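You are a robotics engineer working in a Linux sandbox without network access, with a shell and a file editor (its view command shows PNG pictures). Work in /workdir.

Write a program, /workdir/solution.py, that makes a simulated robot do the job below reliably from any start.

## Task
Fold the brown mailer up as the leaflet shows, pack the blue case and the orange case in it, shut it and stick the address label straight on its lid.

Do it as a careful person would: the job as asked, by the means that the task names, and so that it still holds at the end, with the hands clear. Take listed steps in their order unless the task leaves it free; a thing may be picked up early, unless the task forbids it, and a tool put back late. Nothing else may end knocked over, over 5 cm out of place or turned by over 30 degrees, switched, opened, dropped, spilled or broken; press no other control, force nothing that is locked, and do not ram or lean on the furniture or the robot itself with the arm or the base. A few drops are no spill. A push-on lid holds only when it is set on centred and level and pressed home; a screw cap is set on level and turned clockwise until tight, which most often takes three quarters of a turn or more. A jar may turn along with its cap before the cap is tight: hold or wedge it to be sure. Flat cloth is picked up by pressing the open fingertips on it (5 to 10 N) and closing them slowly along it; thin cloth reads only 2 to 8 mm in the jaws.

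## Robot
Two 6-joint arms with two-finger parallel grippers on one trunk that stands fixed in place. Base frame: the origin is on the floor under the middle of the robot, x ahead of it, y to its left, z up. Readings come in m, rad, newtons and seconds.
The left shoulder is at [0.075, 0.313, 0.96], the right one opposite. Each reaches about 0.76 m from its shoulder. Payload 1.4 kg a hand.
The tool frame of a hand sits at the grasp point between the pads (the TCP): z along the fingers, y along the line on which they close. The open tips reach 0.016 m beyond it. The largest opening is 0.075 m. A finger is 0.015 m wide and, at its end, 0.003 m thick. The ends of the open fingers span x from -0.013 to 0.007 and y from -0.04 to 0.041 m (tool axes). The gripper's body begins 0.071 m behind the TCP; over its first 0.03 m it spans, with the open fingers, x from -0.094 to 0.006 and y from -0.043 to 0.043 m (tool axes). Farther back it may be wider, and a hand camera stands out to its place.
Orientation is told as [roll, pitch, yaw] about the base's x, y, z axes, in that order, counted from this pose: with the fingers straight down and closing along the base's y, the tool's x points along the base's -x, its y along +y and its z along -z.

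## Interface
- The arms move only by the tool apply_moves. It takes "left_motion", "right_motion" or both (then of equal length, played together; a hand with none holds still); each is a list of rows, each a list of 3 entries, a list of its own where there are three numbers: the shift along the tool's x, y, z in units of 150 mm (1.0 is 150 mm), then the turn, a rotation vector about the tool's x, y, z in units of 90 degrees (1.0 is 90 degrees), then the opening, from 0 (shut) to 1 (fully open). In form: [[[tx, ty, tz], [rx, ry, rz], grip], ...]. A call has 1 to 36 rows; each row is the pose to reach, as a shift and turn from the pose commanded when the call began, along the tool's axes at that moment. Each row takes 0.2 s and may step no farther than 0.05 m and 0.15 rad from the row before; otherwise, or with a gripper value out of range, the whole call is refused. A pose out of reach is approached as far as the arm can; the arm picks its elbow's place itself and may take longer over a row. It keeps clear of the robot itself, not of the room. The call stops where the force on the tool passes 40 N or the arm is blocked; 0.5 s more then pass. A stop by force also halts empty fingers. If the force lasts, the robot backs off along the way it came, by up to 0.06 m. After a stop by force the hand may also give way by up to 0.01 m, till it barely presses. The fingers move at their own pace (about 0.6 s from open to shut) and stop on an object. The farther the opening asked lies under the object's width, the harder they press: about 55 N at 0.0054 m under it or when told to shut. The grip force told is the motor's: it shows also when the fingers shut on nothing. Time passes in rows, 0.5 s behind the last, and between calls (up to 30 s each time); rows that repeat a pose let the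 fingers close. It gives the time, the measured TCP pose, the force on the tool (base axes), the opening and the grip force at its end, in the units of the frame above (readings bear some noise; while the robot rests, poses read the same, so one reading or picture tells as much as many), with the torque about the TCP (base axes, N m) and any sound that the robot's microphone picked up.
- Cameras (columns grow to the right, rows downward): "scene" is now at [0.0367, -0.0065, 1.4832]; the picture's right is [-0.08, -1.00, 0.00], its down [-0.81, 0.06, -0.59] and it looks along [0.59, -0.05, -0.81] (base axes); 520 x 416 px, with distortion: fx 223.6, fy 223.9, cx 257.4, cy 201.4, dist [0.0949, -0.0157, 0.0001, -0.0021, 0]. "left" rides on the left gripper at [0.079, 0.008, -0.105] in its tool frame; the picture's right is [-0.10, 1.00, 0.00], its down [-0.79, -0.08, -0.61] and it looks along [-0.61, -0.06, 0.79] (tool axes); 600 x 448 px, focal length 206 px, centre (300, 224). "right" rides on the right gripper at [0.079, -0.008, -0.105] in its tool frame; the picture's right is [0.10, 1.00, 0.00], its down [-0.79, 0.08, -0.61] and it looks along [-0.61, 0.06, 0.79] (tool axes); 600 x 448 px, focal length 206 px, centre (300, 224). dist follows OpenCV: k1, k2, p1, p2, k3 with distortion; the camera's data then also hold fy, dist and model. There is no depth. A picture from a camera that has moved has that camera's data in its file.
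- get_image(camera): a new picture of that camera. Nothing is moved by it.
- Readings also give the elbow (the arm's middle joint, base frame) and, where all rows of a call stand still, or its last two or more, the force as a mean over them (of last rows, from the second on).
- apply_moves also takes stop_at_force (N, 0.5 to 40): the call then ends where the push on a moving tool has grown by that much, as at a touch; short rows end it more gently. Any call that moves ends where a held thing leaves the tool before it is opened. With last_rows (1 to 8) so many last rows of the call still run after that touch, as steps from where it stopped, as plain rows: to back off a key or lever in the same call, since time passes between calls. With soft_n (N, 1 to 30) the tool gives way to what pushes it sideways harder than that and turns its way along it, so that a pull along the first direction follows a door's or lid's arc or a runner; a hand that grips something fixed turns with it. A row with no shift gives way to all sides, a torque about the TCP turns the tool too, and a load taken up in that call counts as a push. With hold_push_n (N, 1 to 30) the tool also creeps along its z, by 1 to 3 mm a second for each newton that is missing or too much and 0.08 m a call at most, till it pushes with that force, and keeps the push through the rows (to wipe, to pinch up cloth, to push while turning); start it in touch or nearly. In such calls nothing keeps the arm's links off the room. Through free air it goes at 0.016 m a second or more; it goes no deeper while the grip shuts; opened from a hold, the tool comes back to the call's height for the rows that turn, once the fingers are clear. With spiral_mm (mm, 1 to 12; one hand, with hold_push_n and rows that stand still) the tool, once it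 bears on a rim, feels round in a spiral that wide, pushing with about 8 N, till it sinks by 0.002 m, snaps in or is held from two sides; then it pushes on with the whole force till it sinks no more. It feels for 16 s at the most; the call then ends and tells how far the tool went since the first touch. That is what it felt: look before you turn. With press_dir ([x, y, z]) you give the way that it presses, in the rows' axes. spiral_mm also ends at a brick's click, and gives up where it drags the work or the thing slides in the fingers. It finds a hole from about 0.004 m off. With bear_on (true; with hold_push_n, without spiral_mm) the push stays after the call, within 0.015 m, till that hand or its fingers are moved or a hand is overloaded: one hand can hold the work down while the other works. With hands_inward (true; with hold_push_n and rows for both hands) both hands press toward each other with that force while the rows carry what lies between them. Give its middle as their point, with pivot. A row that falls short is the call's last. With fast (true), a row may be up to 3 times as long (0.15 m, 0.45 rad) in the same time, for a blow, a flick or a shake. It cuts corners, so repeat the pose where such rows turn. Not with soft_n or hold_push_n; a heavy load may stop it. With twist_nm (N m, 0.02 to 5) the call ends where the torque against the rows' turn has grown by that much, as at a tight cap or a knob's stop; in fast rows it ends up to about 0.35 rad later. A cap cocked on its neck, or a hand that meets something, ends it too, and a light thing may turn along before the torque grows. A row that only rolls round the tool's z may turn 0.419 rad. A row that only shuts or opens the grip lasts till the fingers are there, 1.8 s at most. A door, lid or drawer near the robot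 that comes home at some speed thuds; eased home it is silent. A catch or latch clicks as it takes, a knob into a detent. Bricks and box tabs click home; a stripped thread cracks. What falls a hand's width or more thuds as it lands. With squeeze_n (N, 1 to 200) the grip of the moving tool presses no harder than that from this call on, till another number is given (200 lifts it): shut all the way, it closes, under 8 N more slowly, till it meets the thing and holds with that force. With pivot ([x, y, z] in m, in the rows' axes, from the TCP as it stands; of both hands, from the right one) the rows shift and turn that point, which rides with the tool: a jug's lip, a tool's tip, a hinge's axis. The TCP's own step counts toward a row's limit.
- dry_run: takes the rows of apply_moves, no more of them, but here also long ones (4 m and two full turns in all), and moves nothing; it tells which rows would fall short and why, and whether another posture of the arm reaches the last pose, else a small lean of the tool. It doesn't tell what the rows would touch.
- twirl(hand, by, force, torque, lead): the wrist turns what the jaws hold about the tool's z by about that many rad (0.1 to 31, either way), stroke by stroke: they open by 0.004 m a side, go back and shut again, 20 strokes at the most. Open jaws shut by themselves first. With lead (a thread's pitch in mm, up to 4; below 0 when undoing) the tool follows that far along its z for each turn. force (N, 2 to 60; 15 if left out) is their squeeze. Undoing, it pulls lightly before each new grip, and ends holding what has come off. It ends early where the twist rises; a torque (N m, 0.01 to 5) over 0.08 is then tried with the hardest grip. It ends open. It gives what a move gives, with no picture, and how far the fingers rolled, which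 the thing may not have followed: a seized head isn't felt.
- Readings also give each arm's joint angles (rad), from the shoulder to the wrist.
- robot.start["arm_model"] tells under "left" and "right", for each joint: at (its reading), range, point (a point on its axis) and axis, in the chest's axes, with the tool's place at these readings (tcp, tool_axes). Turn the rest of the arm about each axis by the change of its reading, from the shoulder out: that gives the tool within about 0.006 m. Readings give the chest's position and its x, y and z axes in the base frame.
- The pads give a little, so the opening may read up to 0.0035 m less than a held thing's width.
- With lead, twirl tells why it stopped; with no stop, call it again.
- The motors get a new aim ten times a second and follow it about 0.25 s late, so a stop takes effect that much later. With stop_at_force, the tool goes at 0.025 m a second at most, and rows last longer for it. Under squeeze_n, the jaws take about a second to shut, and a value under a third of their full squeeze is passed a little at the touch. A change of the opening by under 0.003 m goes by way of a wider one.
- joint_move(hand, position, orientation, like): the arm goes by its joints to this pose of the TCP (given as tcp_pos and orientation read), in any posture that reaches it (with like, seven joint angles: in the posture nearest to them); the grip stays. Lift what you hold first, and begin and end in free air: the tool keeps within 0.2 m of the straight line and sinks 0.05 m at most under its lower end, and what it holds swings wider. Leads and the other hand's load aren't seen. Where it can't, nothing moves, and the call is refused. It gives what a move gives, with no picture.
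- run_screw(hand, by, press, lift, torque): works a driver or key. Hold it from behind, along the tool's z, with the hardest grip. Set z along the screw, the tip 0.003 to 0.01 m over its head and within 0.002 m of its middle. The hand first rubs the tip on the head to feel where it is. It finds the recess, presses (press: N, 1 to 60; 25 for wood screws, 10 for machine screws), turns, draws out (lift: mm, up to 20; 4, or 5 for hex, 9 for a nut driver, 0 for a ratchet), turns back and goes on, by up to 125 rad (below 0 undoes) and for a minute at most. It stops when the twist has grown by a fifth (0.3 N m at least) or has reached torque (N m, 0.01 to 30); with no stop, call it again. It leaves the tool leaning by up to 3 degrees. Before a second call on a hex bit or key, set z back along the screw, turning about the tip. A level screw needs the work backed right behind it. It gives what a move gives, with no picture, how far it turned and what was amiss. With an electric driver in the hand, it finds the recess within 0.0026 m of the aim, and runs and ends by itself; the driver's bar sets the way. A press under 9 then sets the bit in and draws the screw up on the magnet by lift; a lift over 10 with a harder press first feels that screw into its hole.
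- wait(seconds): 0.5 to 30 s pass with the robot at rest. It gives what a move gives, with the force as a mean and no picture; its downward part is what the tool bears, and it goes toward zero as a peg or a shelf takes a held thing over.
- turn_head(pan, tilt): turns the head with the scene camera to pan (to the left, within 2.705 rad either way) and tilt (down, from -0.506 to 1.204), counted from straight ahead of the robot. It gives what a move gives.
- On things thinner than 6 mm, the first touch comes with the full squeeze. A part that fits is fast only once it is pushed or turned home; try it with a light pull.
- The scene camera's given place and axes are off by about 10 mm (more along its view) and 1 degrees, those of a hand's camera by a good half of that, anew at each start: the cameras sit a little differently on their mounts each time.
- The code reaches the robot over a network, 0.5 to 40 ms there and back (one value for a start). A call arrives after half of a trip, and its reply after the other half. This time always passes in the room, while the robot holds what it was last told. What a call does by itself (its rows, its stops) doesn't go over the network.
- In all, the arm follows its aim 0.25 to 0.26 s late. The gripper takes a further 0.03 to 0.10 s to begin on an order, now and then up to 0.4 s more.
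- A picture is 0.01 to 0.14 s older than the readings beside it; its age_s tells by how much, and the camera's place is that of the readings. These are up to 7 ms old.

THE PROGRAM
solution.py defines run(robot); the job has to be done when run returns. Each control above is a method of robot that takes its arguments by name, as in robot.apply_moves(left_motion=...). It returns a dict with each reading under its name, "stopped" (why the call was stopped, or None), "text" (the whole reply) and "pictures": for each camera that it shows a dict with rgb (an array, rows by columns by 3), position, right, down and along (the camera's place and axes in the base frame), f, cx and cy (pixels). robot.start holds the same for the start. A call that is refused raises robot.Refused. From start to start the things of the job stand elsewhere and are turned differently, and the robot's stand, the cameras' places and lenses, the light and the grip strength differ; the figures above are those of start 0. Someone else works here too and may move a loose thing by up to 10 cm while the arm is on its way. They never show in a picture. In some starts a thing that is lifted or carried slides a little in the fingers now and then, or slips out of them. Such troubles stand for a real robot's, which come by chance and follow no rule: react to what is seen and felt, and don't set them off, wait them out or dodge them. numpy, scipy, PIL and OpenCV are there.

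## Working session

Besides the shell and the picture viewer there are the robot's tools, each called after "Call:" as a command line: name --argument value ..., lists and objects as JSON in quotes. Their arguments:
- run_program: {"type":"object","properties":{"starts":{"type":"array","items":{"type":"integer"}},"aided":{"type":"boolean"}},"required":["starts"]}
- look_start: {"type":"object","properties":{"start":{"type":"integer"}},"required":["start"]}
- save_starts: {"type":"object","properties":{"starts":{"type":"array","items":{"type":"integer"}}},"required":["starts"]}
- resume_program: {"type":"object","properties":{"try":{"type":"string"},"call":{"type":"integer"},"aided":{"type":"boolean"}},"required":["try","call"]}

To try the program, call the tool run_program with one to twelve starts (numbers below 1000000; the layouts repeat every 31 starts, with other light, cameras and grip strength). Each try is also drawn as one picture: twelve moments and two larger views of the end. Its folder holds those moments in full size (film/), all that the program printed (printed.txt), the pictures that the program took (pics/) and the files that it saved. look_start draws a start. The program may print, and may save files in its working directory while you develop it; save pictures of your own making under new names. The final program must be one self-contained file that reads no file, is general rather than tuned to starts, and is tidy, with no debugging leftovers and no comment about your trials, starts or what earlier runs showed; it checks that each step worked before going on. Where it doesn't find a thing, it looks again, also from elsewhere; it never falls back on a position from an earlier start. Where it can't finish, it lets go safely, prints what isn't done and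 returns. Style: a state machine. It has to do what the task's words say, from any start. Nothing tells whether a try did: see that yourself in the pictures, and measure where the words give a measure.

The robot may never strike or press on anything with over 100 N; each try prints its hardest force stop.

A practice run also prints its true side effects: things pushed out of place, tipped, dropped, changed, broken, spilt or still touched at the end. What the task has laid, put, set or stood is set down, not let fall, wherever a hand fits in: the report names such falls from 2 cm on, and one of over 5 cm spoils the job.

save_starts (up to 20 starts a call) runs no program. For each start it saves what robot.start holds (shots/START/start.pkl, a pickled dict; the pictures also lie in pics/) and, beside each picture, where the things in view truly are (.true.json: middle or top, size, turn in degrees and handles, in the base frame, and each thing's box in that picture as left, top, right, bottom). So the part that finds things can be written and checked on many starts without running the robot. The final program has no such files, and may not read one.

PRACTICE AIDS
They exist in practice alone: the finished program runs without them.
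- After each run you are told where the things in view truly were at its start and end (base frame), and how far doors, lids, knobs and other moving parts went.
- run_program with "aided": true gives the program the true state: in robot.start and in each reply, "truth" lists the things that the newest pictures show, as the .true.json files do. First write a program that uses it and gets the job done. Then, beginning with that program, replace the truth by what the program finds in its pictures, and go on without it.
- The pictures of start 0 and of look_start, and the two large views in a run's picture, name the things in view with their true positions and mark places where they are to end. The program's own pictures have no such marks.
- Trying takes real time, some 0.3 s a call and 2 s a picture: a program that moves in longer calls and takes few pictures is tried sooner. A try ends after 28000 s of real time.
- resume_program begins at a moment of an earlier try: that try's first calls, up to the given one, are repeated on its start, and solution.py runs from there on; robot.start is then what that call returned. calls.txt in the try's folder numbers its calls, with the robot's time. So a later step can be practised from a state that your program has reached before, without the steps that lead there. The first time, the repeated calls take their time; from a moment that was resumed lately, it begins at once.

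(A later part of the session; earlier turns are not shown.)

```bash
cd /workdir; python3 -c "
import json,numpy as np,pickle
names=set()
for s in range(31):
    T={}
    for c in ['scene','right','left']:
        for t in json.load(open(f'shots/{s}/pics/000_{c}.true.json'))['things']: T[t['name']]=t
    names|=set(T)
    d=pickle.load(open(f'shots/{s}/start.pkl','rb'))
    print(s,[(T[n]['centre'][:2],int(T[n]['yaw'])) for n in ['brown mailer','blue case','orange case','address label'] if n in T],T['brown mailer']['centre'][2],round(d['pictures']['scene']['f']),round(d['pictures']['left']['f']))
print(sorted(names))
# panel geometry in mailer frame
from collections import defaultdict
G=defaultdict(list)
for s in range(31):
    T={}
    for c in ['scene','right','left']:
        for t in json.load(open(f'shots/{s}/pics/000_{c}.true.json'))['things']: T[t['name']]=t
    m=T['brown mailer'];a=np.radians(m['yaw']);R=np.array([[np.cos(a),np.sin(a),0],[-np.sin(a),np.cos(a),0],[0,0,1]])
    for n,t in T.items():
        if 'pivot' in t and 'mailer' in n:
            G[n].append(np.r_[R@(np.array(t['centre'])-m['centre']),R@(np.array(t['pivot'])-m['centre']),R@t['axis'],R@(np.array(t['handles'][0])-m['centre']) if 'handles' in t else np.zeros(3), t['shut_open']])
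np.set_printoptions(precision=4,suppress=True,linewidth=200)
for n in sorted(G): print(n[13:].ljust(18),len(G[n]),np.mean(G[n],0))
"
```

```text
0 [([0.465, 0.047], -126), ([0.493, 0.319], 154), ([0.668, 0.281], -102), ([0.542, -0.262], -116)] 0.741 224 206
1 [([0.378, 0.051], -121), ([0.606, 0.287], -146), ([0.436, 0.377], -43), ([0.479, -0.222], -105)] 0.741 240 206
2 [([0.382, 0.059], -106), ([0.427, 0.284], 76), ([0.24, 0.156], -120), ([0.509, -0.315], -77)] 0.741 205 206
3 [([0.417, -0.071], -56), ([0.37, 0.2], -42), ([0.567, 0.16], 106), ([0.553, -0.394], -61)] 0.741 264 206
4 [([0.353, 0.104], -111), ([0.313, 0.351], -69), ([0.542, 0.278], -74), ([0.406, -0.263], -56)] 0.741 208 206
5 [([0.488, -0.024], 100), ([0.442, 0.272], -165), ([0.355, 0.271], 4), ([0.5, -0.318], -70)] 0.741 213 206
6 [([0.394, 0.131], -153), ([0.527, 0.323], -1), ([0.42, 0.329], -82), ([0.481, -0.253], -62)] 0.741 234 206
7 [([0.357, 0.062], -103), ([0.523, 0.387], 136), ([0.364, 0.343], -129), ([0.464, -0.254], -99)] 0.741 210 206
8 [([0.374, 0.108], -141), ([0.391, 0.335], -32), ([0.56, 0.272], -86), ([0.348, -0.263], -53)] 0.741 212 206
9 [([0.457, 0.099], 145), ([0.371, 0.362], 110), ([0.615, 0.362], -58), ([0.435, -0.241], -66)] 0.741 263 206
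10 [([0.409, 0.022], 121), ([0.261, 0.353], 8), ([0.492, 0.355], 94), ([0.358, -0.253], -71)] 0.741 250 206
11 [([0.414, 0.058], 37), ([0.458, 0.371], -168), ([0.652, 0.268], 16), ([0.445, -0.245], -93)] 0.741 226 206
12 [([0.38, 0.001], -118), ([0.309, 0.281], 117), ([0.427, 0.333], 79), ([0.48, -0.281], -79)] 0.741 195 206
13 [([0.431, -0.007], -88), ([0.578, 0.268], 11), ([0.593, 0.175], 90), ([0.512, -0.339], -79)] 0.741 238 206
14 [([0.494, 0.058], 151), ([0.64, 0.26], -171), ([0.487, 0.303], 31), ([0.488, -0.35], -90)] 0.741 200 206
15 [([0.453, 0.031], -75), ([0.419, 0.302], 51), ([0.526, 0.36], 132), ([0.565, -0.222], -101)] 0.741 214 206
16 [([0.496, -0.005], 27), ([0.428, 0.292], 93), ([0.69, 0.323], -52), ([0.675, -0.228], -57)] 0.741 212 206
17 [([0.527, -0.126], 13), ([0.359, 0.137], -65), ([0.415, 0.305], -175), ([0.414, -0.359], -78)] 0.741 190 206
18 [([0.469, 0.081], -121), ([0.454, 0.359], 55), ([0.565, 0.391], 101), ([0.62, -0.189], -80)] 0.741 190 206
19 [([0.336, 0.004], -102), ([0.596, 0.039], -116), ([0.451, 0.257], -117), ([0.559, -0.372], -75)] 0.741 237 206
20 [([0.43, 0.042], -112), ([0.373, 0.339], 12), ([0.303, 0.249], -85), ([0.476, -0.232], -100)] 0.741 207 206
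21 [([0.296, 0.063], -84), ([0.373, 0.293], -24), ([0.518, 0.368], -72), ([0.515, -0.276], -85)] 0.741 190 206
22 [([0.443, -0.041], -15), ([0.383, 0.3], -168), ([0.626, 0.235], -180), ([0.495, -0.363], -90)] 0.741 200 206
23 [([0.432, -0.004], -152), ([0.268, 0.223], 119), ([0.384, 0.299], -47), ([0.343, -0.311], -87)] 0.741 214 206
24 [([0.347, 0.094], -76), ([0.533, 0.29], -140), ([0.498, 0.432], 89), ([0.5, -0.164], -118)] 0.741 238 206
25 [([0.373, 0.093], -112), ([0.389, 0.398], -147), ([0.494, 0.328], 147), ([0.347, -0.169], -100)] 0.741 210 206
26 [([0.34, 0.022], -70), ([0.593, 0.284], 173), ([0.457, 0.29], 161), ([0.514, -0.293], -75)] 0.741 202 206
27 [([0.511, 0.059], 54), ([0.613, 0.385], -84), ([0.416, 0.341], -35), ([0.546, -0.185], -93)] 0.741 256 206
28 [([0.41, 0.01], -9), ([0.451, 0.341], 56), ([0.282, 0.292], -108), ([0.358, -0.259], -66)] 0.741 221 206
29 [([0.488, 0.121], 65), ([0.615, 0.378], 27), ([0.405, 0.376], 143), ([0.503, -0.231], -59)] 0.741 226 206
30 [([0.503, -0.011], 149), ([0.395, 0.281], -58), ([0.607, 0.144], 39), ([0.556, -0.344], -59)] 0.741 264 206
['address label', 'blue case', 'brown mailer', 'brown mailer back wall', 'brown mailer front wall', 'brown mailer inside', 'brown mailer left back ear', 'brown mailer left front ear', 'brown mailer left inner wall', 'brown mailer left lid wing', 'brown mailer left outer wall', 'brown mailer left wall top', 'brown mailer lid', 'brown mailer right back ear', 'brown mailer right front ear', 'brown mailer right inner wall', 'brown mailer right lid wing', 'brown mailer right outer wall', 'brown mailer right wall top', 'brown mailer tuck flap', 'fittings board', 'green lead', 'label feeder', 'orange case', 'yellow lead', 'yellow plug']
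back wall          26 [-0.0002  0.0772  0.     -0.      0.0495  0.      0.9999  0.0006  0.      0.      0.      0.     90.      0.    ]
front wall         26 [-0.0001 -0.0766  0.     -0.0001 -0.0494  0.     -1.0002  0.0008  0.      0.      0.      0.     90.      0.    ]
left back ear      18 [-0.1014  0.0756  0.     -0.08    0.0779  0.     -0.0001  0.9996  0.     -0.1176  0.0719  0.     90.      0.    ]
left front ear     23 [-0.1016 -0.0755  0.     -0.08   -0.0778  0.      0.0005  1.0003  0.     -0.1176 -0.0717  0.     90.      0.    ]
left inner wall    21 [-0.1718  0.0004  0.     -0.145   0.0001  0.      0.0014  0.9997  0.     -0.1913  0.0002  0.     90.      0.    ]
left lid wing      14 [-0.0921  0.1527  0.     -0.0721  0.1507  0.     -0.0017  0.9999  0.     -0.1103  0.1627  0.     90.      0.    ]
left outer wall    23 [-0.111   0.0001  0.     -0.0833 -0.      0.      0.0002  0.9997  0.      0.      0.      0.     90.      0.    ]
left wall top      23 [-0.1418  0.0002  0.     -0.1385  0.0001  0.      0.0006  0.9998  0.      0.      0.      0.     90.      0.    ]
lid                14 [-0.0004  0.1526  0.     -0.0002  0.1047  0.      0.9999  0.0028  0.      0.      0.      0.     90.      0.    ]
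right back ear     23 [ 0.1013  0.0756  0.      0.0798  0.0778  0.     -0.0002 -1.0001  0.      0.1174  0.0718  0.     90.      0.    ]
right front ear    24 [ 0.1012 -0.0756  0.      0.0798 -0.0778  0.     -0.0008 -1.0001  0.      0.1173 -0.0717  0.     90.      0.    ]
right inner wall   22 [ 0.1718 -0.      0.      0.145  -0.      0.     -0.0007 -1.0003  0.      0.1912 -0.0002  0.     90.      0.    ]
right lid wing     15 [ 0.0913  0.1531  0.      0.0714  0.151   0.      0.0033 -1.0009  0.      0.1096  0.1631  0.     90.      0.    ]
right outer wall   25 [ 0.1109  0.0001  0.      0.0833 -0.      0.     -0.0005 -0.9999  0.      0.      0.      0.     90.      0.    ]
right wall top     22 [ 0.1418 -0.0001  0.      0.1383  0.      0.     -0.0007 -1.0003  0.      0.      0.      0.     90.      0.    ]
tuck flap          11 [-0.0006  0.2241  0.     -0.0006  0.2002  0.      1.0001  0.0033  0.     -0.0005  0.2403  0.     90.      0.    ]
```

```bash
mkdir -p /workdir/dev; cd /workdir; cat > dev/base0.py <<'EOF'
import numpy as np, cv2, pickle, json, time
from scipy.spatial.transform import Rotation as Rot
np.set_printoptions(precision=4,suppress=True,linewidth=200)
DOWN=np.diag([-1.,1.,-1.])
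def R_of(rpy): return Rot.from_euler('xyz',rpy).as_matrix()@DOWN
def rpy_of(R): return Rot.from_matrix(R@DOWN.T).as_euler('xyz')
def rv(R): return Rot.from_matrix(R).as_rotvec()
def ex(v): return Rot.from_rotvec(v).as_matrix()
class Bot:
    def __init__(s,robot):
        s.r=robot; s.last=robot.start
        s.p={h:np.array(s.last[h+'_tcp_pos'],float) for h in('left','right')}
        s.R={h:R_of(s.last[h+'_orientation']) for h in('left','right')}
        s.g={h:1.0 for h in s.p}
        s.log=[]
    def rows(s,h,p,R,g,n):
        dp=s.R[h].T@(np.array(p)-s.p[h]); dr=rv(s.R[h].T@R)
        return [[list(map(float,dp*k/n/0.15)),list(map(float,dr*k/n/(np.pi/2))),float(g)] for k in range(1,n+1)]
    def go(s,v=0.04,hold=0,kw={},**T):
        n=1
        for h,(p,R,g) in T.items():
            n=max(n,int(np.ceil(np.linalg.norm(np.array(p)-s.p[h])/v)),int(np.ceil(np.linalg.norm(rv(s.R[h].T@R))/0.14)))
        a={}
        for h,(p,R,g) in T.items():
            rows=s.rows(h,p,R,g,n); a[h+'_motion']=rows+[rows[-1]]*hold
        s.last=s.r.apply_moves(**a,**kw)
        for h,(p,R,g) in T.items():
            s.p[h]=np.array(p,float); s.R[h]=R; s.g[h]=g
            print(h,'cmd',s.p[h],'err',np.array(s.last[h+'_tcp_pos'])-s.p[h],'rot',rv(R_of(s.last[h+'_orientation'])@R.T),'F',s.last[h+'_wrist_force'],s.last['stopped'])
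        s.log.append(s.last)
        return s.last
    def pic(s,c):
        r=s.r.get_image(camera=c); s.log.append(r); return r['pictures'][c]
    def save(s):
        pickle.dump(s.log,open('log.pkl','wb'))
EOF
cat dev/base0.py > solution.py; cat >> solution.py <<'EOF'
def run(robot):
    b=Bot(robot)
    print(dir(robot)); print(robot.start.keys())
    r=b.go(left=([0.3,0.42,1.0],R_of([0,0,0]),1),right=([0.3,-0.42,1.0],R_of([0,0,0]),1))
    print(r['text']); print(r.keys(), r['pictures'].keys()); print(r.get('truth'))
    r=robot.turn_head(pan=0,tilt=1.0); print(r['text'])
    t=time.time(); r=robot.get_image(camera='scene'); print(r['text'],time.time()-t); print(r.keys())
    b.go(right=([0.5,-0.05,1.0],R_of([0,-0.8,0.0]),1))
    b.pic('right')
    b.go(right=([0.66,0.08,1.02],R_of([0,-1.0,0.0]),1))
    b.pic('right')
    for y,z in((0.08,1.02),(-0.04,1.02),(-0.04,0.93),(0.08,0.93)):
        b.go(right=([0.72,y,z],R_of([0,-1.05,0.0]),1))
        b.pic('right')
    b.go(right=([0.5,-0.05,1.0],R_of([0,-0.8,0.0]),1))
    b.go(right=([0.5,0.0,0.95],R_of([0,-0.3,0.0]),1))
    b.pic('right')
    b.go(right=([0.55,-0.33,0.9],R_of([0,-0.3,0.0]),1))
    b.pic('right')
    b.go(right=([0.47,-0.33,0.88],R_of([0,-0.7,0.0]),1))
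    b.pic('right')
    b.pic('scene')
    b.save()
EOF
```

```text
(no output)
```

Call:
run_program --starts '[13]' --aided true

```text
start 13: the program ran to its end; ended at 18 s after 23 calls; force stops 0; side effects: none; picture: runs/004_start13/film.png
truly, at the start (base frame, m): brown mailer middle [0.431, -0.007, 0.741], turned -88.0 degrees; blue case middle [0.578, 0.268, 0.748], turned 11.0 degrees; brown mailer inside top [0.435, -0.006, 0.743], turned -88.0 degrees; orange case middle [0.593, 0.175, 0.748], turned 90.0 degrees; address label middle [0.512, -0.339, 0.815], turned -79.0 degrees; brown mailer right front ear middle [0.359, -0.11, 0.741], turned to -0.0 degrees (shut 90.0, open 0.0); brown mailer right outer wall middle [0.434, -0.118, 0.741], turned to -0.0 degrees (shut 90.0, open 0.0); brown mailer front wall middle [0.354, -0.009, 0.741], turned to 0.0 degrees (shut 90.0, open 0.0); brown mailer right wall top middle [0.435, -0.148, 0.741], turned to -0.0 degrees (shut 90.0, open 0.0); brown mailer left front ear middle [0.352, 0.092, 0.741], turned to -0.0 degrees (shut 90.0, open 0.0); brown mailer right inner wall middle [0.436, -0.178, 0.741], turned to -0.0 degrees (shut 90.0, open 0.0); brown mailer left inner wall middle [0.426, 0.165, 0.741], turned to -0.0 degrees (shut 90.0, open 0.0); brown mailer left wall top middle [0.427, 0.135, 0.741], turned to -0.0 degrees (shut 90.0, open 0.0); brown mailer left outer wall middle [0.428, 0.104, 0.741], turned to -0.0 degrees (shut 90.0, open 0.0); brown mailer right back ear middle [0.51, -0.106, 0.741], turned to 0.0 degrees (shut 90.0, open 0.0); brown mailer back wall middle [0.508, -0.004, 0.741], turned to -0.0 degrees (shut 90.0, open 0.0)
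truly, at the end (base frame, m): brown mailer middle [0.431, -0.007, 0.741], turned -88.0 degrees; blue case middle [0.578, 0.268, 0.748], turned 11.0 degrees; brown mailer inside top [0.435, -0.006, 0.743], turned -88.0 degrees; orange case middle [0.593, 0.175, 0.748], turned 90.0 degrees; address label middle [0.512, -0.339, 0.815], turned -79.0 degrees; yellow lead middle [0.363, 0.462, 0.743]; label feeder middle [0.559, -0.33, 0.777], turned -79.0 degrees; brown mailer right inner wall middle [0.436, -0.178, 0.741], turned to -0.0 degrees (shut 90.0, open 0.0); green lead middle [0.447, 0.462, 0.743]; yellow plug middle [0.34, 0.588, 0.747], turned 5.0 degrees; yellow plug middle [0.386, 0.588, 0.747], turned 1.0 degrees; brown mailer right wall top middle [0.435, -0.148, 0.741], turned to -0.0 degrees (shut 90.0, open 0.0); green plug middle [0.424, 0.588, 0.747], turned 177.0 degrees; brown mailer right front ear middle [0.359, -0.11, 0.741], turned to -0.0 degrees (shut 90.0, open 0.0); brown mailer right outer wall middle [0.434, -0.118, 0.741], turned to -0.0 degrees (shut 90.0, open 0.0); green plug middle [0.47, 0.588, 0.747], turned 1.0 degrees
truly, parts that move: brown mailer right front ear turns from 90 (shut) to 0 (open) degrees: -0 at the start, -0 to -0 on the way, -0 at the end; brown mailer right outer wall turns from 90 (shut) to 0 (open) degrees: -0 at the start, -0 to -0 on the way, -0 at the end; brown mailer front wall turns from 90 (shut) to 0 (open) degrees: 0 at the start, 0 to 0 on the way, 0 at the end; brown mailer right wall top turns from 90 (shut) to 0 (open) degrees: -0 at the start, -0 to -0 on the way, -0 at the end; brown mailer left front ear turns from 90 (shut) to 0 (open) degrees: -0 at the start, -0 to -0 on the way, -0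 at the end; brown mailer right inner wall turns from 90 (shut) to 0 (open) degrees: -0 at the start, -0 to -0 on the way, -0 at the end; brown mailer left inner wall turns from 90 (shut) to 0 (open) degrees: -0 at the start, -0 to -0 on the way, -0 at the end; brown mailer left wall top turns from 90 (shut) to 0 (open) degrees: -0 at the start, -0 to -0 on the way, -0 at the end
[[0.425, 0.185, 0.741]], 'moves': 'turns', 'axis': [1.0, 0.03, 0.0], 'pivot': [0.427, 0.138, 0.741], 'now': -0.0, 'shut_open': [90.0, 0.0]}, {'name': 'brown mailer right wall top', 'centre': [0.435, -0.148, 0.741], 'moves': 'turns', 'axis': [-1.0, -0.03, 0.0], 'pivot': [0.435, -0.145, 0.741], 'now': -0.0, 'shut_open': [90.0, 0.0]}, {'name': 'brown mailer left wall top', 'centre': [0.427, 0.135, 0.741], 'moves': 'turns', 'axis': [1.0, 0.03, 0.0], 'pivot': [0.427, 0.132, 0.741], 'now': -0.0, 'shut_open': [90.0, 0.0]}]
time: 3.2
left_tcp_pos: [0.2996, 0.4199, 1.0001]
left_orientation: [0.007, -0.002, 0.002]
left_wrist_force: [-0.9, 0.0, -0.1]
left_wrist_torque: [-0.02, -0.01, 0.03]
left_finger_gap: 0.075
left_grip_force: 0.1
left_joint angles: [-0.398, 0.136, 0.0, 1.6, 1.403, 1.576, -0.394]
left_elbow: [0.1136, 0.3222, 1.2208]
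right_tcp_pos: [0.2988, -0.4213, 0.9996]
right_orientation: [-0.007, -0.002, 0.0]
right_wrist_force: [-0.4, -0.2, -0.4]
right_wrist_torque: [-0.04, 0.01, 0.03]
right_finger_gap: 0.0747
right_grip_force: 0.1
right_joint angles: [-0.401, 0.134, 0.0, 1.604, 1.4, 1.578, -0.401]
right_elbow: [0.111, -0.3219, 1.2239]
chest position: [0.0, -0.0001, 0.9602]
chest axes: [[1.0, 0.0, 0.0], [0.0, 1.0, 0.0], [0.0, 0.0, 1.0]]
head pan, tilt: [-0.002, 1.0]
taken 0.9036948680877686
dict_keys(['stopped', 'text', 'taken', 'truth', 'pictures'])
right cmd [ 0.5  -0.05  1.  ] err [-0.004  -0.0013 -0.0001] rot [-0.0036  0.013   0.0054] F [-1.3, -1.1, -0.4] None
right cmd [0.66 0.08 1.02] err [-0.0743 -0.0594 -0.008 ] rot [ 0.0074  0.091  -0.0002] F [-0.2, -1.2, -1.2] None
right cmd [0.72 0.08 1.02] err [-0.1324 -0.059  -0.0079] rot [ 0.0099  0.1369 -0.0007] F [-0.9, -0.7, 0.7] None
right cmd [ 0.72 -0.04  1.02] err [-0.1328 -0.0582 -0.0131] rot [-0.0027  0.146  -0.0061] F [2.0, 0.7, 0.4] None
right cmd [ 0.72 -0.04  0.93] err [-0.146  -0.0616 -0.0065] rot [ 0.0026  0.135  -0.0017] F [0.4, -0.4, 1.0] None
right cmd [0.72 0.08 0.93] err [-0.1456 -0.0614 -0.0087] rot [0.0011 0.141  0.0017] F [-2.5, -2.2, -0.5] None
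right cmd [ 0.5  -0.05  1.  ] err [-0.1294 -0.0624  0.0201] rot [-0.0037  0.132  -0.0034] F [0.0, 0.0, 0.2] None
right cmd [0.5  0.   0.95] err [-0.142  -0.0624  0.0204] rot [-0.0052  0.137   0.0038] F [-1.2, -0.8, -0.6] None
right cmd [ 0.55 -0.33  0.9 ] err [-0.1483 -0.0599  0.0136] rot [-0.0065  0.145  -0.0056] F [-1.3, 0.4, -0.5] None
right cmd [ 0.47 -0.33  0.88] err [-0.1477 -0.0605  0.0245] rot [-0.0031  0.147  -0.0043] F [1.9, 0.4, 0.3] None
```

```bash
cd /workdir; ls -R runs/004_start13 | head -70; cat runs/004_start13/calls.txt | cut -c1-250; cut -c1-600 runs/004_start13/printed.txt | head -50; python3 -c "
import pickle
L=pickle.load(open('runs/004_start13/log.pkl','rb'))
print(L[3]['text']); print(L[3]['stopped']); print(L[5]['text']);print(L[4].keys(),L[4]['text'])
print(L[0]['pictures'].keys())"
```

```text
runs/004_start13:
calls.txt
film
film.png
log.pkl
pics
printed.txt
solution.py

runs/004_start13/film:
00_0s.png
01_0s.png
02_3s.png
03_3s.png
04_9s.png
05_9s.png
06_15s.png
07_15s.png
08_18s.png
09_18s.png
10_18s.png
11_18s.png

runs/004_start13/pics:
000_left.json
000_left.png
000_right.json
000_right.png
000_scene.json
000_scene.png
003_scene.json
003_scene.png
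005_right.json
005_right.png
007_right.json
007_right.png
009_right.json
009_right.png
012_right.json
012_right.png
014_right.json
014_right.png
016_right.json
016_right.png
020_right.json
020_right.png
022_right.json
022_right.png
024_right.json
024_right.png
025_scene.json
025_scene.png
1 2.1 s apply_moves
2 3.2 s turn_head
3 3.2 s get_image
4 5.9 s apply_moves
5 5.9 s get_image
6 7.3 s apply_moves
7 7.3 s get_image
8 8.0 s apply_moves
9 8.0 s get_image
10 9.2 s apply_moves
11 9.2 s get_image
12 10.4 s apply_moves
13 10.4 s get_image
14 11.5 s apply_moves
15 11.5 s get_image
16 13.4 s apply_moves
17 14.7 s apply_moves
18 14.7 s get_image
19 17.1 s apply_moves
20 17.1 s get_image
21 18.3 s apply_moves
22 18.3 s get_image
23 18.3 s get_image
['Refused', '__class__', '__delattr__', '__dict__', '__dir__', '__doc__', '__eq__', '__firstlineno__', '__format__', '__ge__', '__getattr__', '__getattribute__', '__getstate__', '__gt__', '__hash__', '__init__', '__init_subclass__', '__le__', '__lt__', '__module__', '__ne__', '__new__', '__reduce__', '__reduce_ex__', '__repr__', '__setattr__', '__sizeof__', '__static_attributes__', '__str__', '__subclasshook__', '__weakref__', '_answer', '_n', 'start']
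dict_keys(['stopped', 'text', 'time', 'left_tcp_pos', 'left_orientation', 'left_wrist_force', 'left_wrist_torque', 'left_finger_gap', 'left_grip_force', 'left_joint angles', 'left_elbow', 'right_tcp_pos', 'right_orientation', 'right_wrist_force', 'right_wrist_torque', 'right_finger_gap', 'right_grip_force', 'right_joint angles', 'right_elbow', 'chest position', 'chest axes', 'head pan, tilt', 'truth', 'pictures', 'arm_model'])
left cmd [0.3  0.42 1.  ] err [-0.0006 -0.0003  0.0001] rot [0.005 0.    0.002] F [-1.6, -0.5, -0.8] None
right cmd [ 0.3  -0.42  1.  ] err [-0.0011 -0.001  -0.0004] rot [-0.007 -0.002  0.002] F [-1.1, -0.2, -0.4] None
time: 2.1
left_tcp_pos: [0.2994, 0.4197, 1.0001]
left_orientation: [0.005, 0.0, 0.002]
left_wrist_force: [-1.6, -0.5, -0.8]
left_wrist_torque: [0.0, -0.03, 0.05]
left_finger_gap: 0.075
left_grip_force: 0.1
left_joint angles: [-0.396, 0.136, 0.0, 1.6, 1.403, 1.576, -0.396]
left_elbow: [0.1098, 0.3214, 1.2214]
right_tcp_pos: [0.2989, -0.421, 0.9996]
right_orientation: [-0.007, -0.002, 0.002]
right_wrist_force: [-1.1, -0.2, -0.4]
right_wrist_torque: [-0.02, -0.03, -0.04]
right_finger_gap: 0.0747
right_grip_force: 0.0
right_joint angles: [-0.4, 0.133, 0.0, 1.604, 1.4, 1.578, -0.401]
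right_elbow: [0.1127, -0.3184, 1.2208]
left joints allow a turn about the tool's z of: [1.745, -2.618]
right joints allow a turn about the tool's z of: [2.618, -1.745]
chest position: [-0.0001, -0.0001, 0.9602]
chest axes: [[1.0, 0.0, 0.0], [0.0, 1.0, 0.0], [0.0, 0.0, 1.0]]
head pan, tilt: [-0.094, 1.011]
dict_keys(['stopped', 'text', 'time', 'left_tcp_pos', 'left_orientation', 'left_wrist_force', 'left_wrist_torque', 'left_finger_gap', 'left_grip_force', 'left_joint angles', 'left_elbow', 'right_tcp_pos', 'right_orientation', 'right_wrist_force', 'right_wrist_torque', 'right_finger_gap', 'right_grip_force', 'right_joint angles', 'right_elbow', "left joints allow a turn about the tool's z of", "right joints allow a turn about the tool's z of", 'chest position', 'chest axes', 'head pan, tilt', 'truth', 'pictures']) dict_keys([])
[{'name': 'brown mailer', 'centre': [0.431, -0.007, 0.741], 'size': [0.166, 0.099, 0.003], 'yaw': -88.0, 'tilt': 0, 'foot_top_z': [0.74, 0.743]}, {'name': 'blue case', 'centre': [0.578, 0.268, 0.748], 'size': [0.044, 0.078, 0.017], 'yaw': 11.0, 'tilt': 0, 'foot_top_z': [0.74, 0.757]}, {'name': 'brown mailer inside', 'top': [0.435, -0.006, 0.743], 'size': [0.122, 0.072], 'yaw': -88.0}, {'name': 'orange case', 'centre': [0.593, 0.175, 0.748], 'size': [0.044, 0.078, 0.017], 'yaw': 90.0, 'tilt': 0, 'foot_top_z': [0.74, 0.757]}, {'name': 'address label', 'centre': [0.512, -0.339, 0.815], 'size': [0
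time: 3.2
left_tcp_pos: [0.2996, 0.4199, 1.0001]
left_orientation: [0.007, -0.002, 0.002]
left_wrist_force: [-0.9, 0.0, -0.1]
left_wrist_torque: [-0.02, -0.01, 0.03]
left_finger_gap: 0.075
left_grip_force: 0.1
left_joint angles: [-0.398, 0.136, 0.0, 1.6, 1.403, 1.576, -0.394]
left_elbow: [0.1136, 0.3222, 1.2208]
right_tcp_pos: [0.2988, -0.4213, 0.9996]
right_orientation: [-0.007, -0.002, 0.0]
right_wrist_force: [-0.4, -0.2, -0.4]
right_wrist_torque: [-0.04, 0.01, 0.03]
right_finger_gap: 0.0747
right_grip_force: 0.1
right_joint angles: [-0.401, 0.134, 0.0, 1.604, 1.4, 1.578, -0.401]
right_elbow: [0.111, -0.3219, 1.2239]
chest position: [0.0, -0.0001, 0.9602]
chest axes: [[1.0, 0.0, 0.0], [0.0, 1.0, 0.0], [0.0, 0.0, 1.0]]
head pan, tilt: [-0.002, 1.0]
taken 0.9036948680877686
dict_keys(['stopped', 'text', 'taken', 'truth', 'pictures'])
time: 7.3
left_tcp_pos: [0.2997, 0.42, 1.0002]
left_orientation: [0.007, -0.002, 0.002]
left_wrist_force: [-0.8, -0.3, -1.3]
left_wrist_torque: [0.03, -0.01, 0.03]
left_finger_gap: 0.075
left_grip_force: 0.1
left_joint angles: [-0.398, 0.136, 0.0, 1.599, 1.403, 1.576, -0.394]
left_elbow: [0.1136, 0.3222, 1.2208]
right_tcp_pos: [0.5857, 0.0206, 1.012]
right_orientation: [0.012, -0.909, -0.01]
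right_wrist_force: [-0.2, -1.2, -1.2]
right_wrist_torque: [0.01, -0.05, -0.01]
right_finger_gap: 0.0747
right_grip_force: 0.0
right_joint angles: [0.649, 1.045, 0.0, 0.323, 0.976, 2.065, 0.442]
right_elbow: [0.2547, -0.1488, 1.0917]
right hand out of reach, approached as far as the arm can: row 4 (row 4: the arm is stretched; short by 0.028 m and 0.017 rad)
right joints allow a turn about the tool's z of: [0.175, 0.0]
chest position: [0.0, -0.0001, 0.9602]
chest axes: [[1.0, 0.0, 0.0], [0.0, 1.0, 0.0], [0.0, 0.0, 1.0]]
head pan, tilt: [-0.002, 1.0]
None
time: 8.0
left_tcp_pos: [0.2997, 0.4199, 1.0002]
left_orientation: [0.007, -0.002, 0.002]
left_wrist_force: [-0.6, -0.6, 0.0]
left_wrist_torque: [0.02, -0.01, 0.02]
left_finger_gap: 0.075
left_grip_force: 0.1
left_joint angles: [-0.398, 0.136, 0.0, 1.599, 1.403, 1.576, -0.396]
left_elbow: [0.1136, 0.3222, 1.2208]
right_tcp_pos: [0.5876, 0.021, 1.0121]
right_orientation: [0.016, -0.913, -0.014]
right_wrist_force: [-0.9, -0.7, 0.7]
right_wrist_torque: [0.05, -0.03, -0.02]
right_finger_gap: 0.0747
right_grip_force: 0.1
right_joint angles: [0.648, 1.068, 0.0, 0.281, 0.99, 2.065, 0.44]
right_elbow: [0.2575, -0.1471, 1.0872]
right hand out of reach, approached as far as the arm can: row 1 (row 1: the arm is stretched; short by 0.028 m and 0.017 rad)
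right joints allow a turn about the tool's z of: [0.175, 0.0]
chest position: [0.0, -0.0001, 0.9602]
chest axes: [[1.0, 0.0, 0.0], [0.0, 1.0, 0.0], [0.0, 0.0, 1.0]]
head pan, tilt: [-0.002, 1.0]
dict_keys(['stopped', 'text', 'taken', 'truth', 'pictures']) taken
dict_keys([])
```

View /workdir/runs/004_start13/film.png

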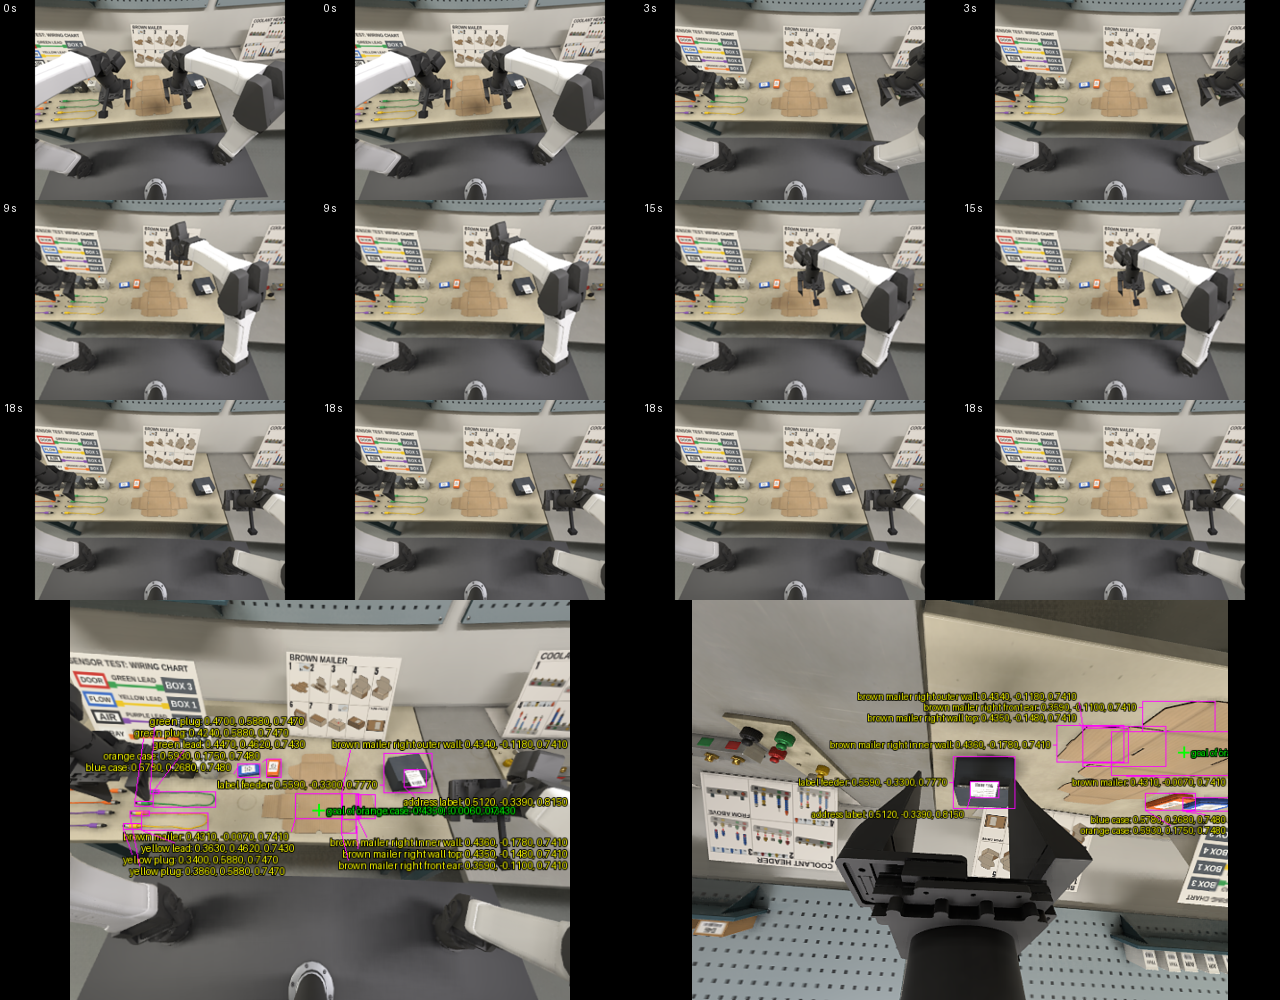

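```bash
cd /workdir; python3 -c "
import cv2,numpy as np
d='runs/004_start13/pics/'
ims=[cv2.rotate(cv2.imread(d+f'{n:03d}_right.png'),cv2.ROTATE_180) for n in (7,14,16,20,22,24)]
cv2.imwrite('my/a.png',np.vstack([np.hstack(ims[:3]),np.hstack(ims[3:])]))
im=cv2.imread(d+'003_scene.png')
cv2.imwrite('my/b.png',cv2.resize(im[40:270,150:400],None,fx=5,fy=5,interpolation=cv2.INTER_CUBIC))
"
```

```text
(no output)
```

View /workdir/my/a.png

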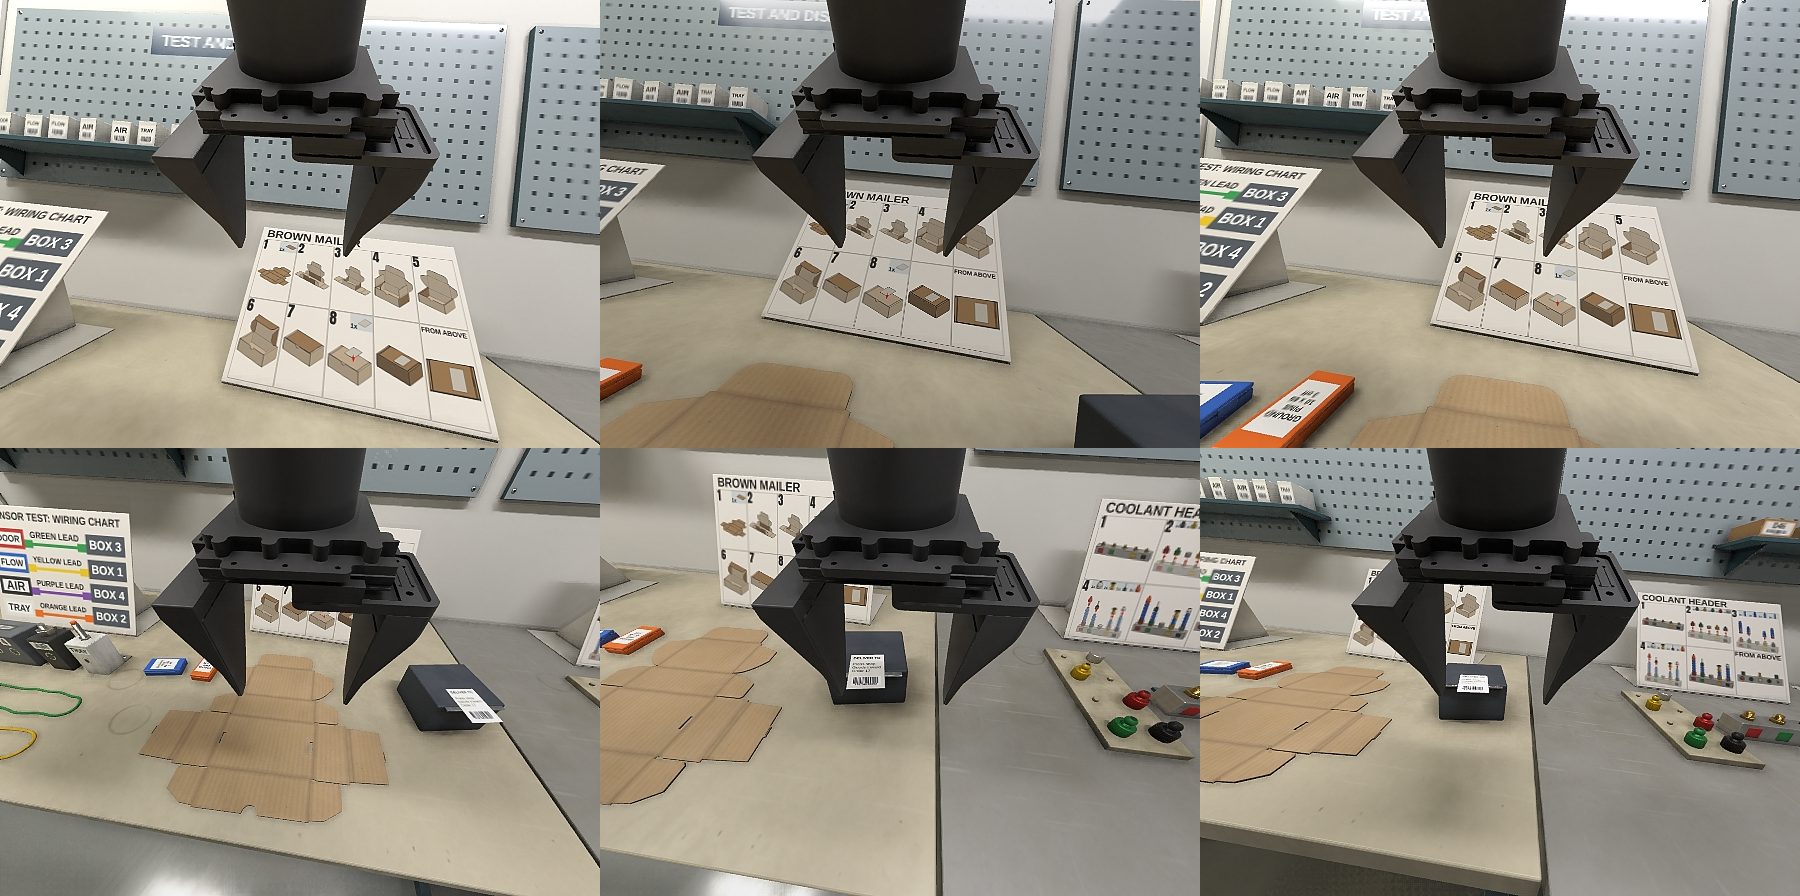

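```bash
cd /workdir; cat > dev/kin0.py <<'EOF'
import sys; sys.path.insert(0,'/workdir/dev')
from base0 import *
def fk_model(m,q):
    R=np.eye(3); t=np.zeros(3); pts=[];axs=[]
    for i in range(7):
        a=R@np.array(m['axis'][i]); p=R@np.array(m['point'][i])+t
        pts.append(p);axs.append(a)
        if np.linalg.norm(a)<.5: continue
        Q=ex(a/np.linalg.norm(a)*(q[i]-m['at'][i]))
        R=Q@R; t=Q@(t-p)+p
    return R@np.array(m['tcp'])+t, R@np.array(m['tool_axes']).T, np.array(pts),np.array(axs)
if __name__=='__main__':
  for h in ('left','right'):
    A=[]
    for s in range(31):
        d=pickle.load(open(f'/workdir/shots/{s}/start.pkl','rb'))
        p,R,pts,axs=fk_model(d['arm_model'][h],[0,0,0,np.pi/2,np.pi/2,np.pi/2,0])
        A.append(np.vstack([p,R.T,pts,axs]))
    print(h);print(np.hstack([np.mean(A,0),np.std(A,0)]))
  L=pickle.load(open('/workdir/runs/004_start13/log.pkl','rb'))
  d=pickle.load(open(f'/workdir/shots/13/start.pkl','rb'))
  for r in L:
    if 'right_tcp_pos' in r:
        p,R,_,_=fk_model(d['arm_model']['right'],r['right_joint angles'])
        print(p+[0,0,.96]-r['right_tcp_pos'],rv(R@R_of(r['right_orientation']).T))
EOF
python3 dev/kin0.py
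```

```text
left
[[ 0.281   0.3     0.0837  0.      0.      0.    ]
 [-1.      0.      0.      0.      0.0001  0.0001]
 [ 0.      1.     -0.      0.0001  0.      0.0001]
 [-0.     -0.     -1.      0.0001  0.0001  0.    ]
 [ 0.06    0.3    -0.0409  0.      0.      0.    ]
 [ 0.08    0.3    -0.      0.      0.      0.    ]
 [ 0.08    0.3    -0.      0.      0.      0.    ]
 [ 0.08    0.3     0.264   0.      0.      0.    ]
 [ 0.325   0.3     0.324   0.      0.      0.    ]
 [ 0.3645  0.3     0.25    0.      0.      0.    ]
 [ 0.325   0.3     0.2147  0.      0.      0.    ]
 [ 0.      0.     -1.      0.      0.      0.    ]
 [-0.      1.      0.      0.0001  0.      0.    ]
 [ 0.      0.      0.      0.      0.      0.    ]
 [-0.      1.     -0.      0.0001  0.      0.    ]
 [-0.      1.     -0.      0.0001  0.      0.    ]
 [ 1.      0.     -0.      0.      0.0001  0.0001]
 [ 0.      0.      1.      0.0001  0.0001  0.    ]]
right
[[ 0.281  -0.3     0.0837  0.      0.      0.    ]
 [-1.      0.      0.      0.      0.0001  0.0001]
 [-0.      1.     -0.      0.0001  0.      0.0001]
 [-0.      0.     -1.      0.0001  0.0001  0.    ]
 [ 0.06   -0.3    -0.0409  0.      0.      0.    ]
 [ 0.08   -0.3    -0.      0.      0.      0.    ]
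 [ 0.08   -0.3    -0.      0.      0.      0.    ]
 [ 0.08   -0.3     0.264   0.      0.      0.    ]
 [ 0.325  -0.3     0.324   0.      0.      0.    ]
 [ 0.3645 -0.3     0.25    0.      0.      0.    ]
 [ 0.325  -0.3     0.2147  0.      0.      0.    ]
 [ 0.      0.      1.      0.      0.      0.    ]
 [-0.      1.      0.      0.0001  0.      0.    ]
 [ 0.      0.      0.      0.      0.      0.    ]
 [-0.      1.      0.      0.0001  0.      0.    ]
 [-0.      1.      0.      0.0001  0.      0.    ]
 [-1.     -0.      0.      0.      0.0001  0.0001]
 [-0.      0.     -1.      0.0001  0.0001  0.    ]]
[-0.      0.0001  0.0004] [-0.0014  0.0006 -0.0012]
[-0.0003  0.0004 -0.0001] [-0.0003  0.0002  0.0012]
[ 0.     -0.0001  0.0001] [-0.0007  0.0005 -0.0011]
[-0.0001  0.     -0.0003] [-0.0016  0.0006 -0.    ]
[-0.0001  0.0004  0.0008] [ 0.0004 -0.0016  0.0025]
[-0.0003  0.0003 -0.0008] [-0.0007  0.0019  0.0014]
[-0.0002 -0.0001 -0.0001] [-0.0006  0.0003  0.0015]
[ 0.     -0.0001 -0.0003] [ 0.0002  0.0006 -0.0006]
[-0.0004 -0.0003 -0.    ] [-0.0011  0.0021  0.0008]
[-0.     -0.0003  0.0002] [-0.0002 -0.0012 -0.0003]
[ 0.0001  0.0001 -0.0001] [ 0.001  -0.0004  0.0013]
```

```bash
cd /workdir; cat >> dev/base0.py <<'EOF'
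def Rx(a): c,s=np.cos(a),np.sin(a); return np.array([[1,0,0],[0,c,-s],[0,s,c]])
def Ry(a): c,s=np.cos(a),np.sin(a); return np.array([[c,0,s],[0,1,0],[-s,0,c]])
def Rz(a): c,s=np.cos(a),np.sin(a); return np.array([[c,-s,0],[s,c,0],[0,0,1]])
SIDE={'left':1,'right':-1}
QLO=np.array([-2.583,-1.536,0.035,-1.536,0.035,-2.059]); QHI=np.array([3.019,2.059,3.054,1.536,3.107,2.059])
L1=0.264; L2=np.hypot(0.245,0.06); B2=np.arctan2(0.06,0.245)
def ik(h,p,R):
    s=SIDE[h]; W=np.array(p)-R@[0.044,0,0.1663]-[0.06,0.3*s,0.96]
    t=np.arctan2(W[1],W[0]); M=Rz(-t)@R@DOWN
    phi,al,ga=Rot.from_matrix(M).as_euler('YXZ')
    r=np.hypot(W[0],W[1])-0.02+0.074*np.sin(phi); z=W[2]+0.074*np.cos(phi)
    d=np.hypot(r,z); c=(d*d-L1*L1-L2*L2)/(2*L1*L2)
    if abs(c)>1: return None
    e=np.arccos(c); q2=np.arctan2(r,z)-np.arctan2(L2*np.sin(e),L1+L2*np.cos(e)); q3=e+B2
    return np.array([-s*t,q2,q3,phi-q2-q3+np.pi,np.pi/2+s*al,s*ga])
def ok(h,p,R,m=0.03):
    q=ik(h,p,R)
    return q is not None and (q>QLO+m).all() and (q<QHI-m).all() and q[2]>B2+0.25
EOF
python3 -c "
import sys; sys.path.insert(0,'dev')
from base0 import *
L=pickle.load(open('runs/004_start13/log.pkl','rb'))
for r in L[:8]:
    if 'right_tcp_pos' in r:
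      for h in SIDE:
        print(ik(h,r[h+'_tcp_pos'],R_of(r[h+'_orientation'])),r[h+'_joint angles'])
for y in (0.15,0.05,-0.05):
  for z in (1.0,0.9):
    for x in np.arange(0.8,0.4,-0.01):
        yaw=np.arctan2(y-0.3,x-0.06)
        if ok('left',[x,y,z],R_of([0,-1.0,yaw])): print(x,y,z); break
"
python3 -c "
import cv2,numpy as np
ims=[cv2.resize(cv2.imread(f'/workdir/shots/{i}/pics/000_scene.png'),None,fx=.6,fy=.6,interpolation=cv2.INTER_AREA) for i in range(16,31)]
cv2.imwrite('/workdir/my/a.png',np.vstack([np.hstack(ims[k*5:k*5+5]) for k in range(3)]))
"
```

```text
[-0.3974  0.1355  1.6007  1.4034  1.5754 -0.3954] [-0.396, 0.136, 0.0, 1.6, 1.403, 1.576, -0.396]
[-0.4008  0.1329  1.6054  1.3987  1.5765 -0.4029] [-0.4, 0.133, 0.0, 1.604, 1.4, 1.578, -0.401]
[-0.3971  0.1345  1.6012  1.4014  1.5765 -0.3951] [-0.398, 0.136, 0.0, 1.6, 1.403, 1.576, -0.394]
[0.6189 0.4288 1.3598 0.6672 1.993  0.4592] [0.62, 0.429, 0.0, 1.36, 0.667, 1.993, 0.459]
[-0.3974  0.1347  1.601   1.4014  1.5765 -0.3954] [-0.398, 0.136, 0.0, 1.599, 1.403, 1.576, -0.394]
[0.6488 1.035  0.3433 0.9645 2.0639 0.4413] [0.649, 1.045, 0.0, 0.323, 0.976, 2.065, 0.442]
[-0.3971  0.1345  1.6012  1.4014  1.5765 -0.3951] [-0.398, 0.136, 0.0, 1.599, 1.403, 1.576, -0.396]
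[0.6475 1.0634 0.289  0.9854 2.064  0.4405] [0.648, 1.068, 0.0, 0.281, 0.99, 2.065, 0.44]
[-0.3969  0.1349  1.6007  1.4014  1.5765 -0.3949] [-0.398, 0.136, 0.0, 1.599, 1.403, 1.576, -0.396]
[0.4465 0.5684 1.2005 0.5213 1.9233 0.2898] [0.447, 0.567, 0.0, 1.201, 0.52, 1.922, 0.288]
0.7 0.15 1.0
0.74 0.15 0.9
0.6699999999999999 0.05 1.0
0.71 0.05 0.9
0.6199999999999999 -0.05 1.0
0.6599999999999999 -0.05 0.9
```

View /workdir/my/a.png

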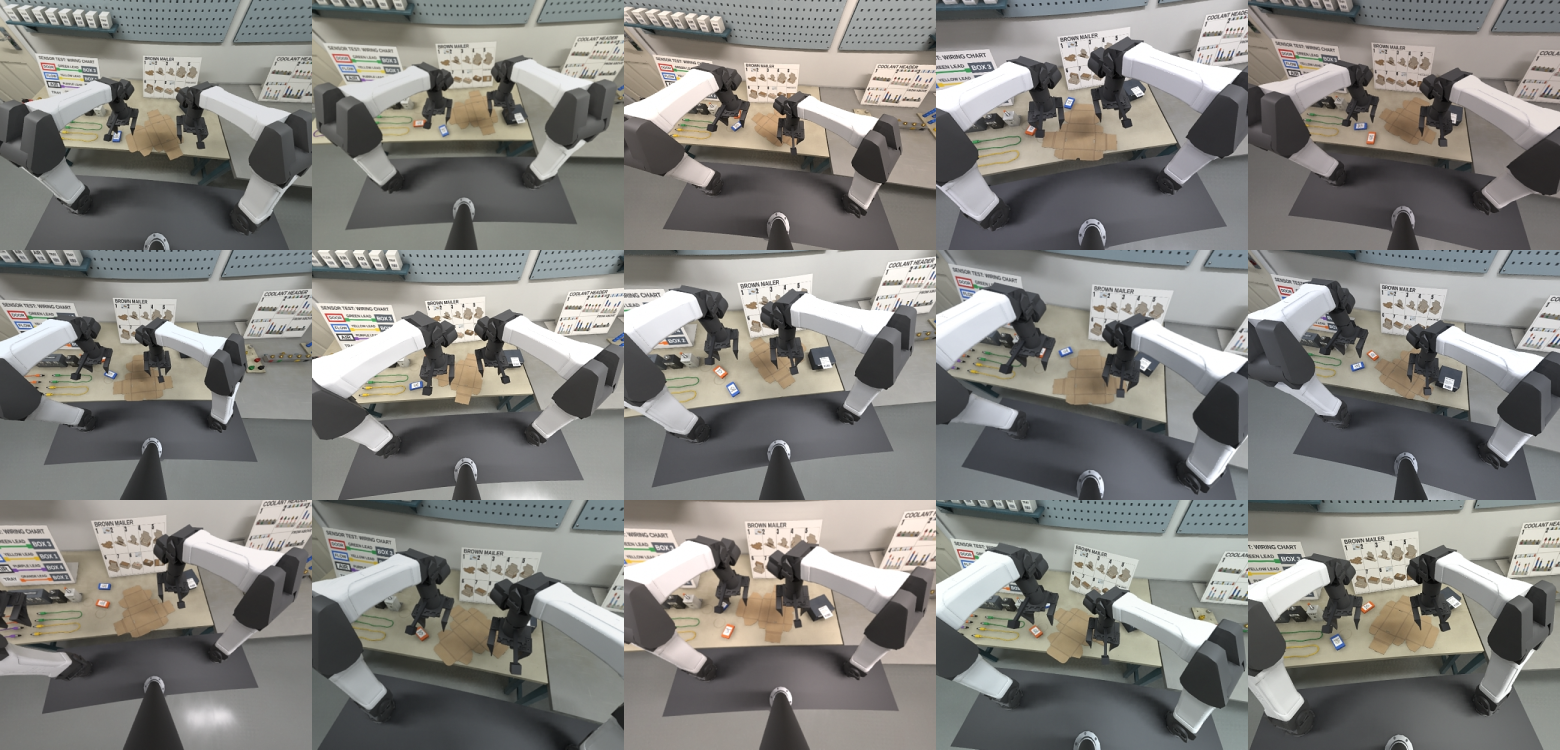

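```bash
cd /workdir; cat >> dev/base0.py <<'EOF'
def cam_R(c): return np.array([c['right'],c['down'],c['along']],float).T
def cam_K(c): return np.array([[c['f'],0,c['cx']],[0,c.get('fy',c['f']),c['cy']],[0,0,1.]])
def project(c,P):
    X=(np.asarray(P,float)-c['position'])@cam_R(c)
    x,y=X[...,0]/X[...,2],X[...,1]/X[...,2]
    if 'dist' in c:
        k1,k2,p1,p2,k3=c['dist']; r2=x*x+y*y; k=1+k1*r2+k2*r2*r2+k3*r2**3
        x,y=x*k+2*p1*x*y+p2*(r2+2*x*x),y*k+p1*(r2+2*y*y)+2*p2*x*y
    return np.stack([x*c['f']+c['cx'],y*c.get('fy',c['f'])+c['cy']],-1)
def on_plane(c,uv,z):
    uv=np.asarray(uv,float).reshape(-1,1,2)
    n=cv2.undistortPoints(uv,cam_K(c),np.array(c.get('dist',np.zeros(5)),float)).reshape(-1,2)
    d=np.c_[n,np.ones(len(n))]@cam_R(c).T
    return c['position']+d*((z-c['position'][2])/d[:,2])[:,None]
def ortho(c,x0,x1,y0,y1,z,res):
    X,Y=np.meshgrid(np.arange(x1,x0,-res),np.arange(y1,y0,-res),indexing='ij')
    uv=project(c,np.stack([X,Y,np.full_like(X,z)],-1)).astype(np.float32)
    return cv2.remap(c['rgb'],uv[...,0],uv[...,1],cv2.INTER_CUBIC)
EOF
python3 -c "
import sys; sys.path.insert(0,'dev')
from base0 import *
ims=[]
for s in range(31):
    c=pickle.load(open(f'shots/{s}/start.pkl','rb'))['pictures']['scene']
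    im=ortho(c,0.1,1.0,-0.6,0.7,0.74,0.004)[...,::-1].copy()
    for x in np.arange(0.2,1,0.1): cv2.line(im,(0,int((1-x)/0.004)),(400,int((1-x)/0.004)),(0,255,0) if abs(x-0.3)<.01 else (90,90,90),1)
    cv2.line(im,(175,0),(175,300),(90,90,90),1)
    cv2.putText(im,str(s),(3,20),0,0.7,(0,0,255),2); ims.append(im)
ims+=[ims[0]*0]*5
cv2.imwrite('my/a.png',np.vstack([np.hstack(ims[k*6:k*6+6]) for k in range(6)]))
"
```

```text
(no output)
```

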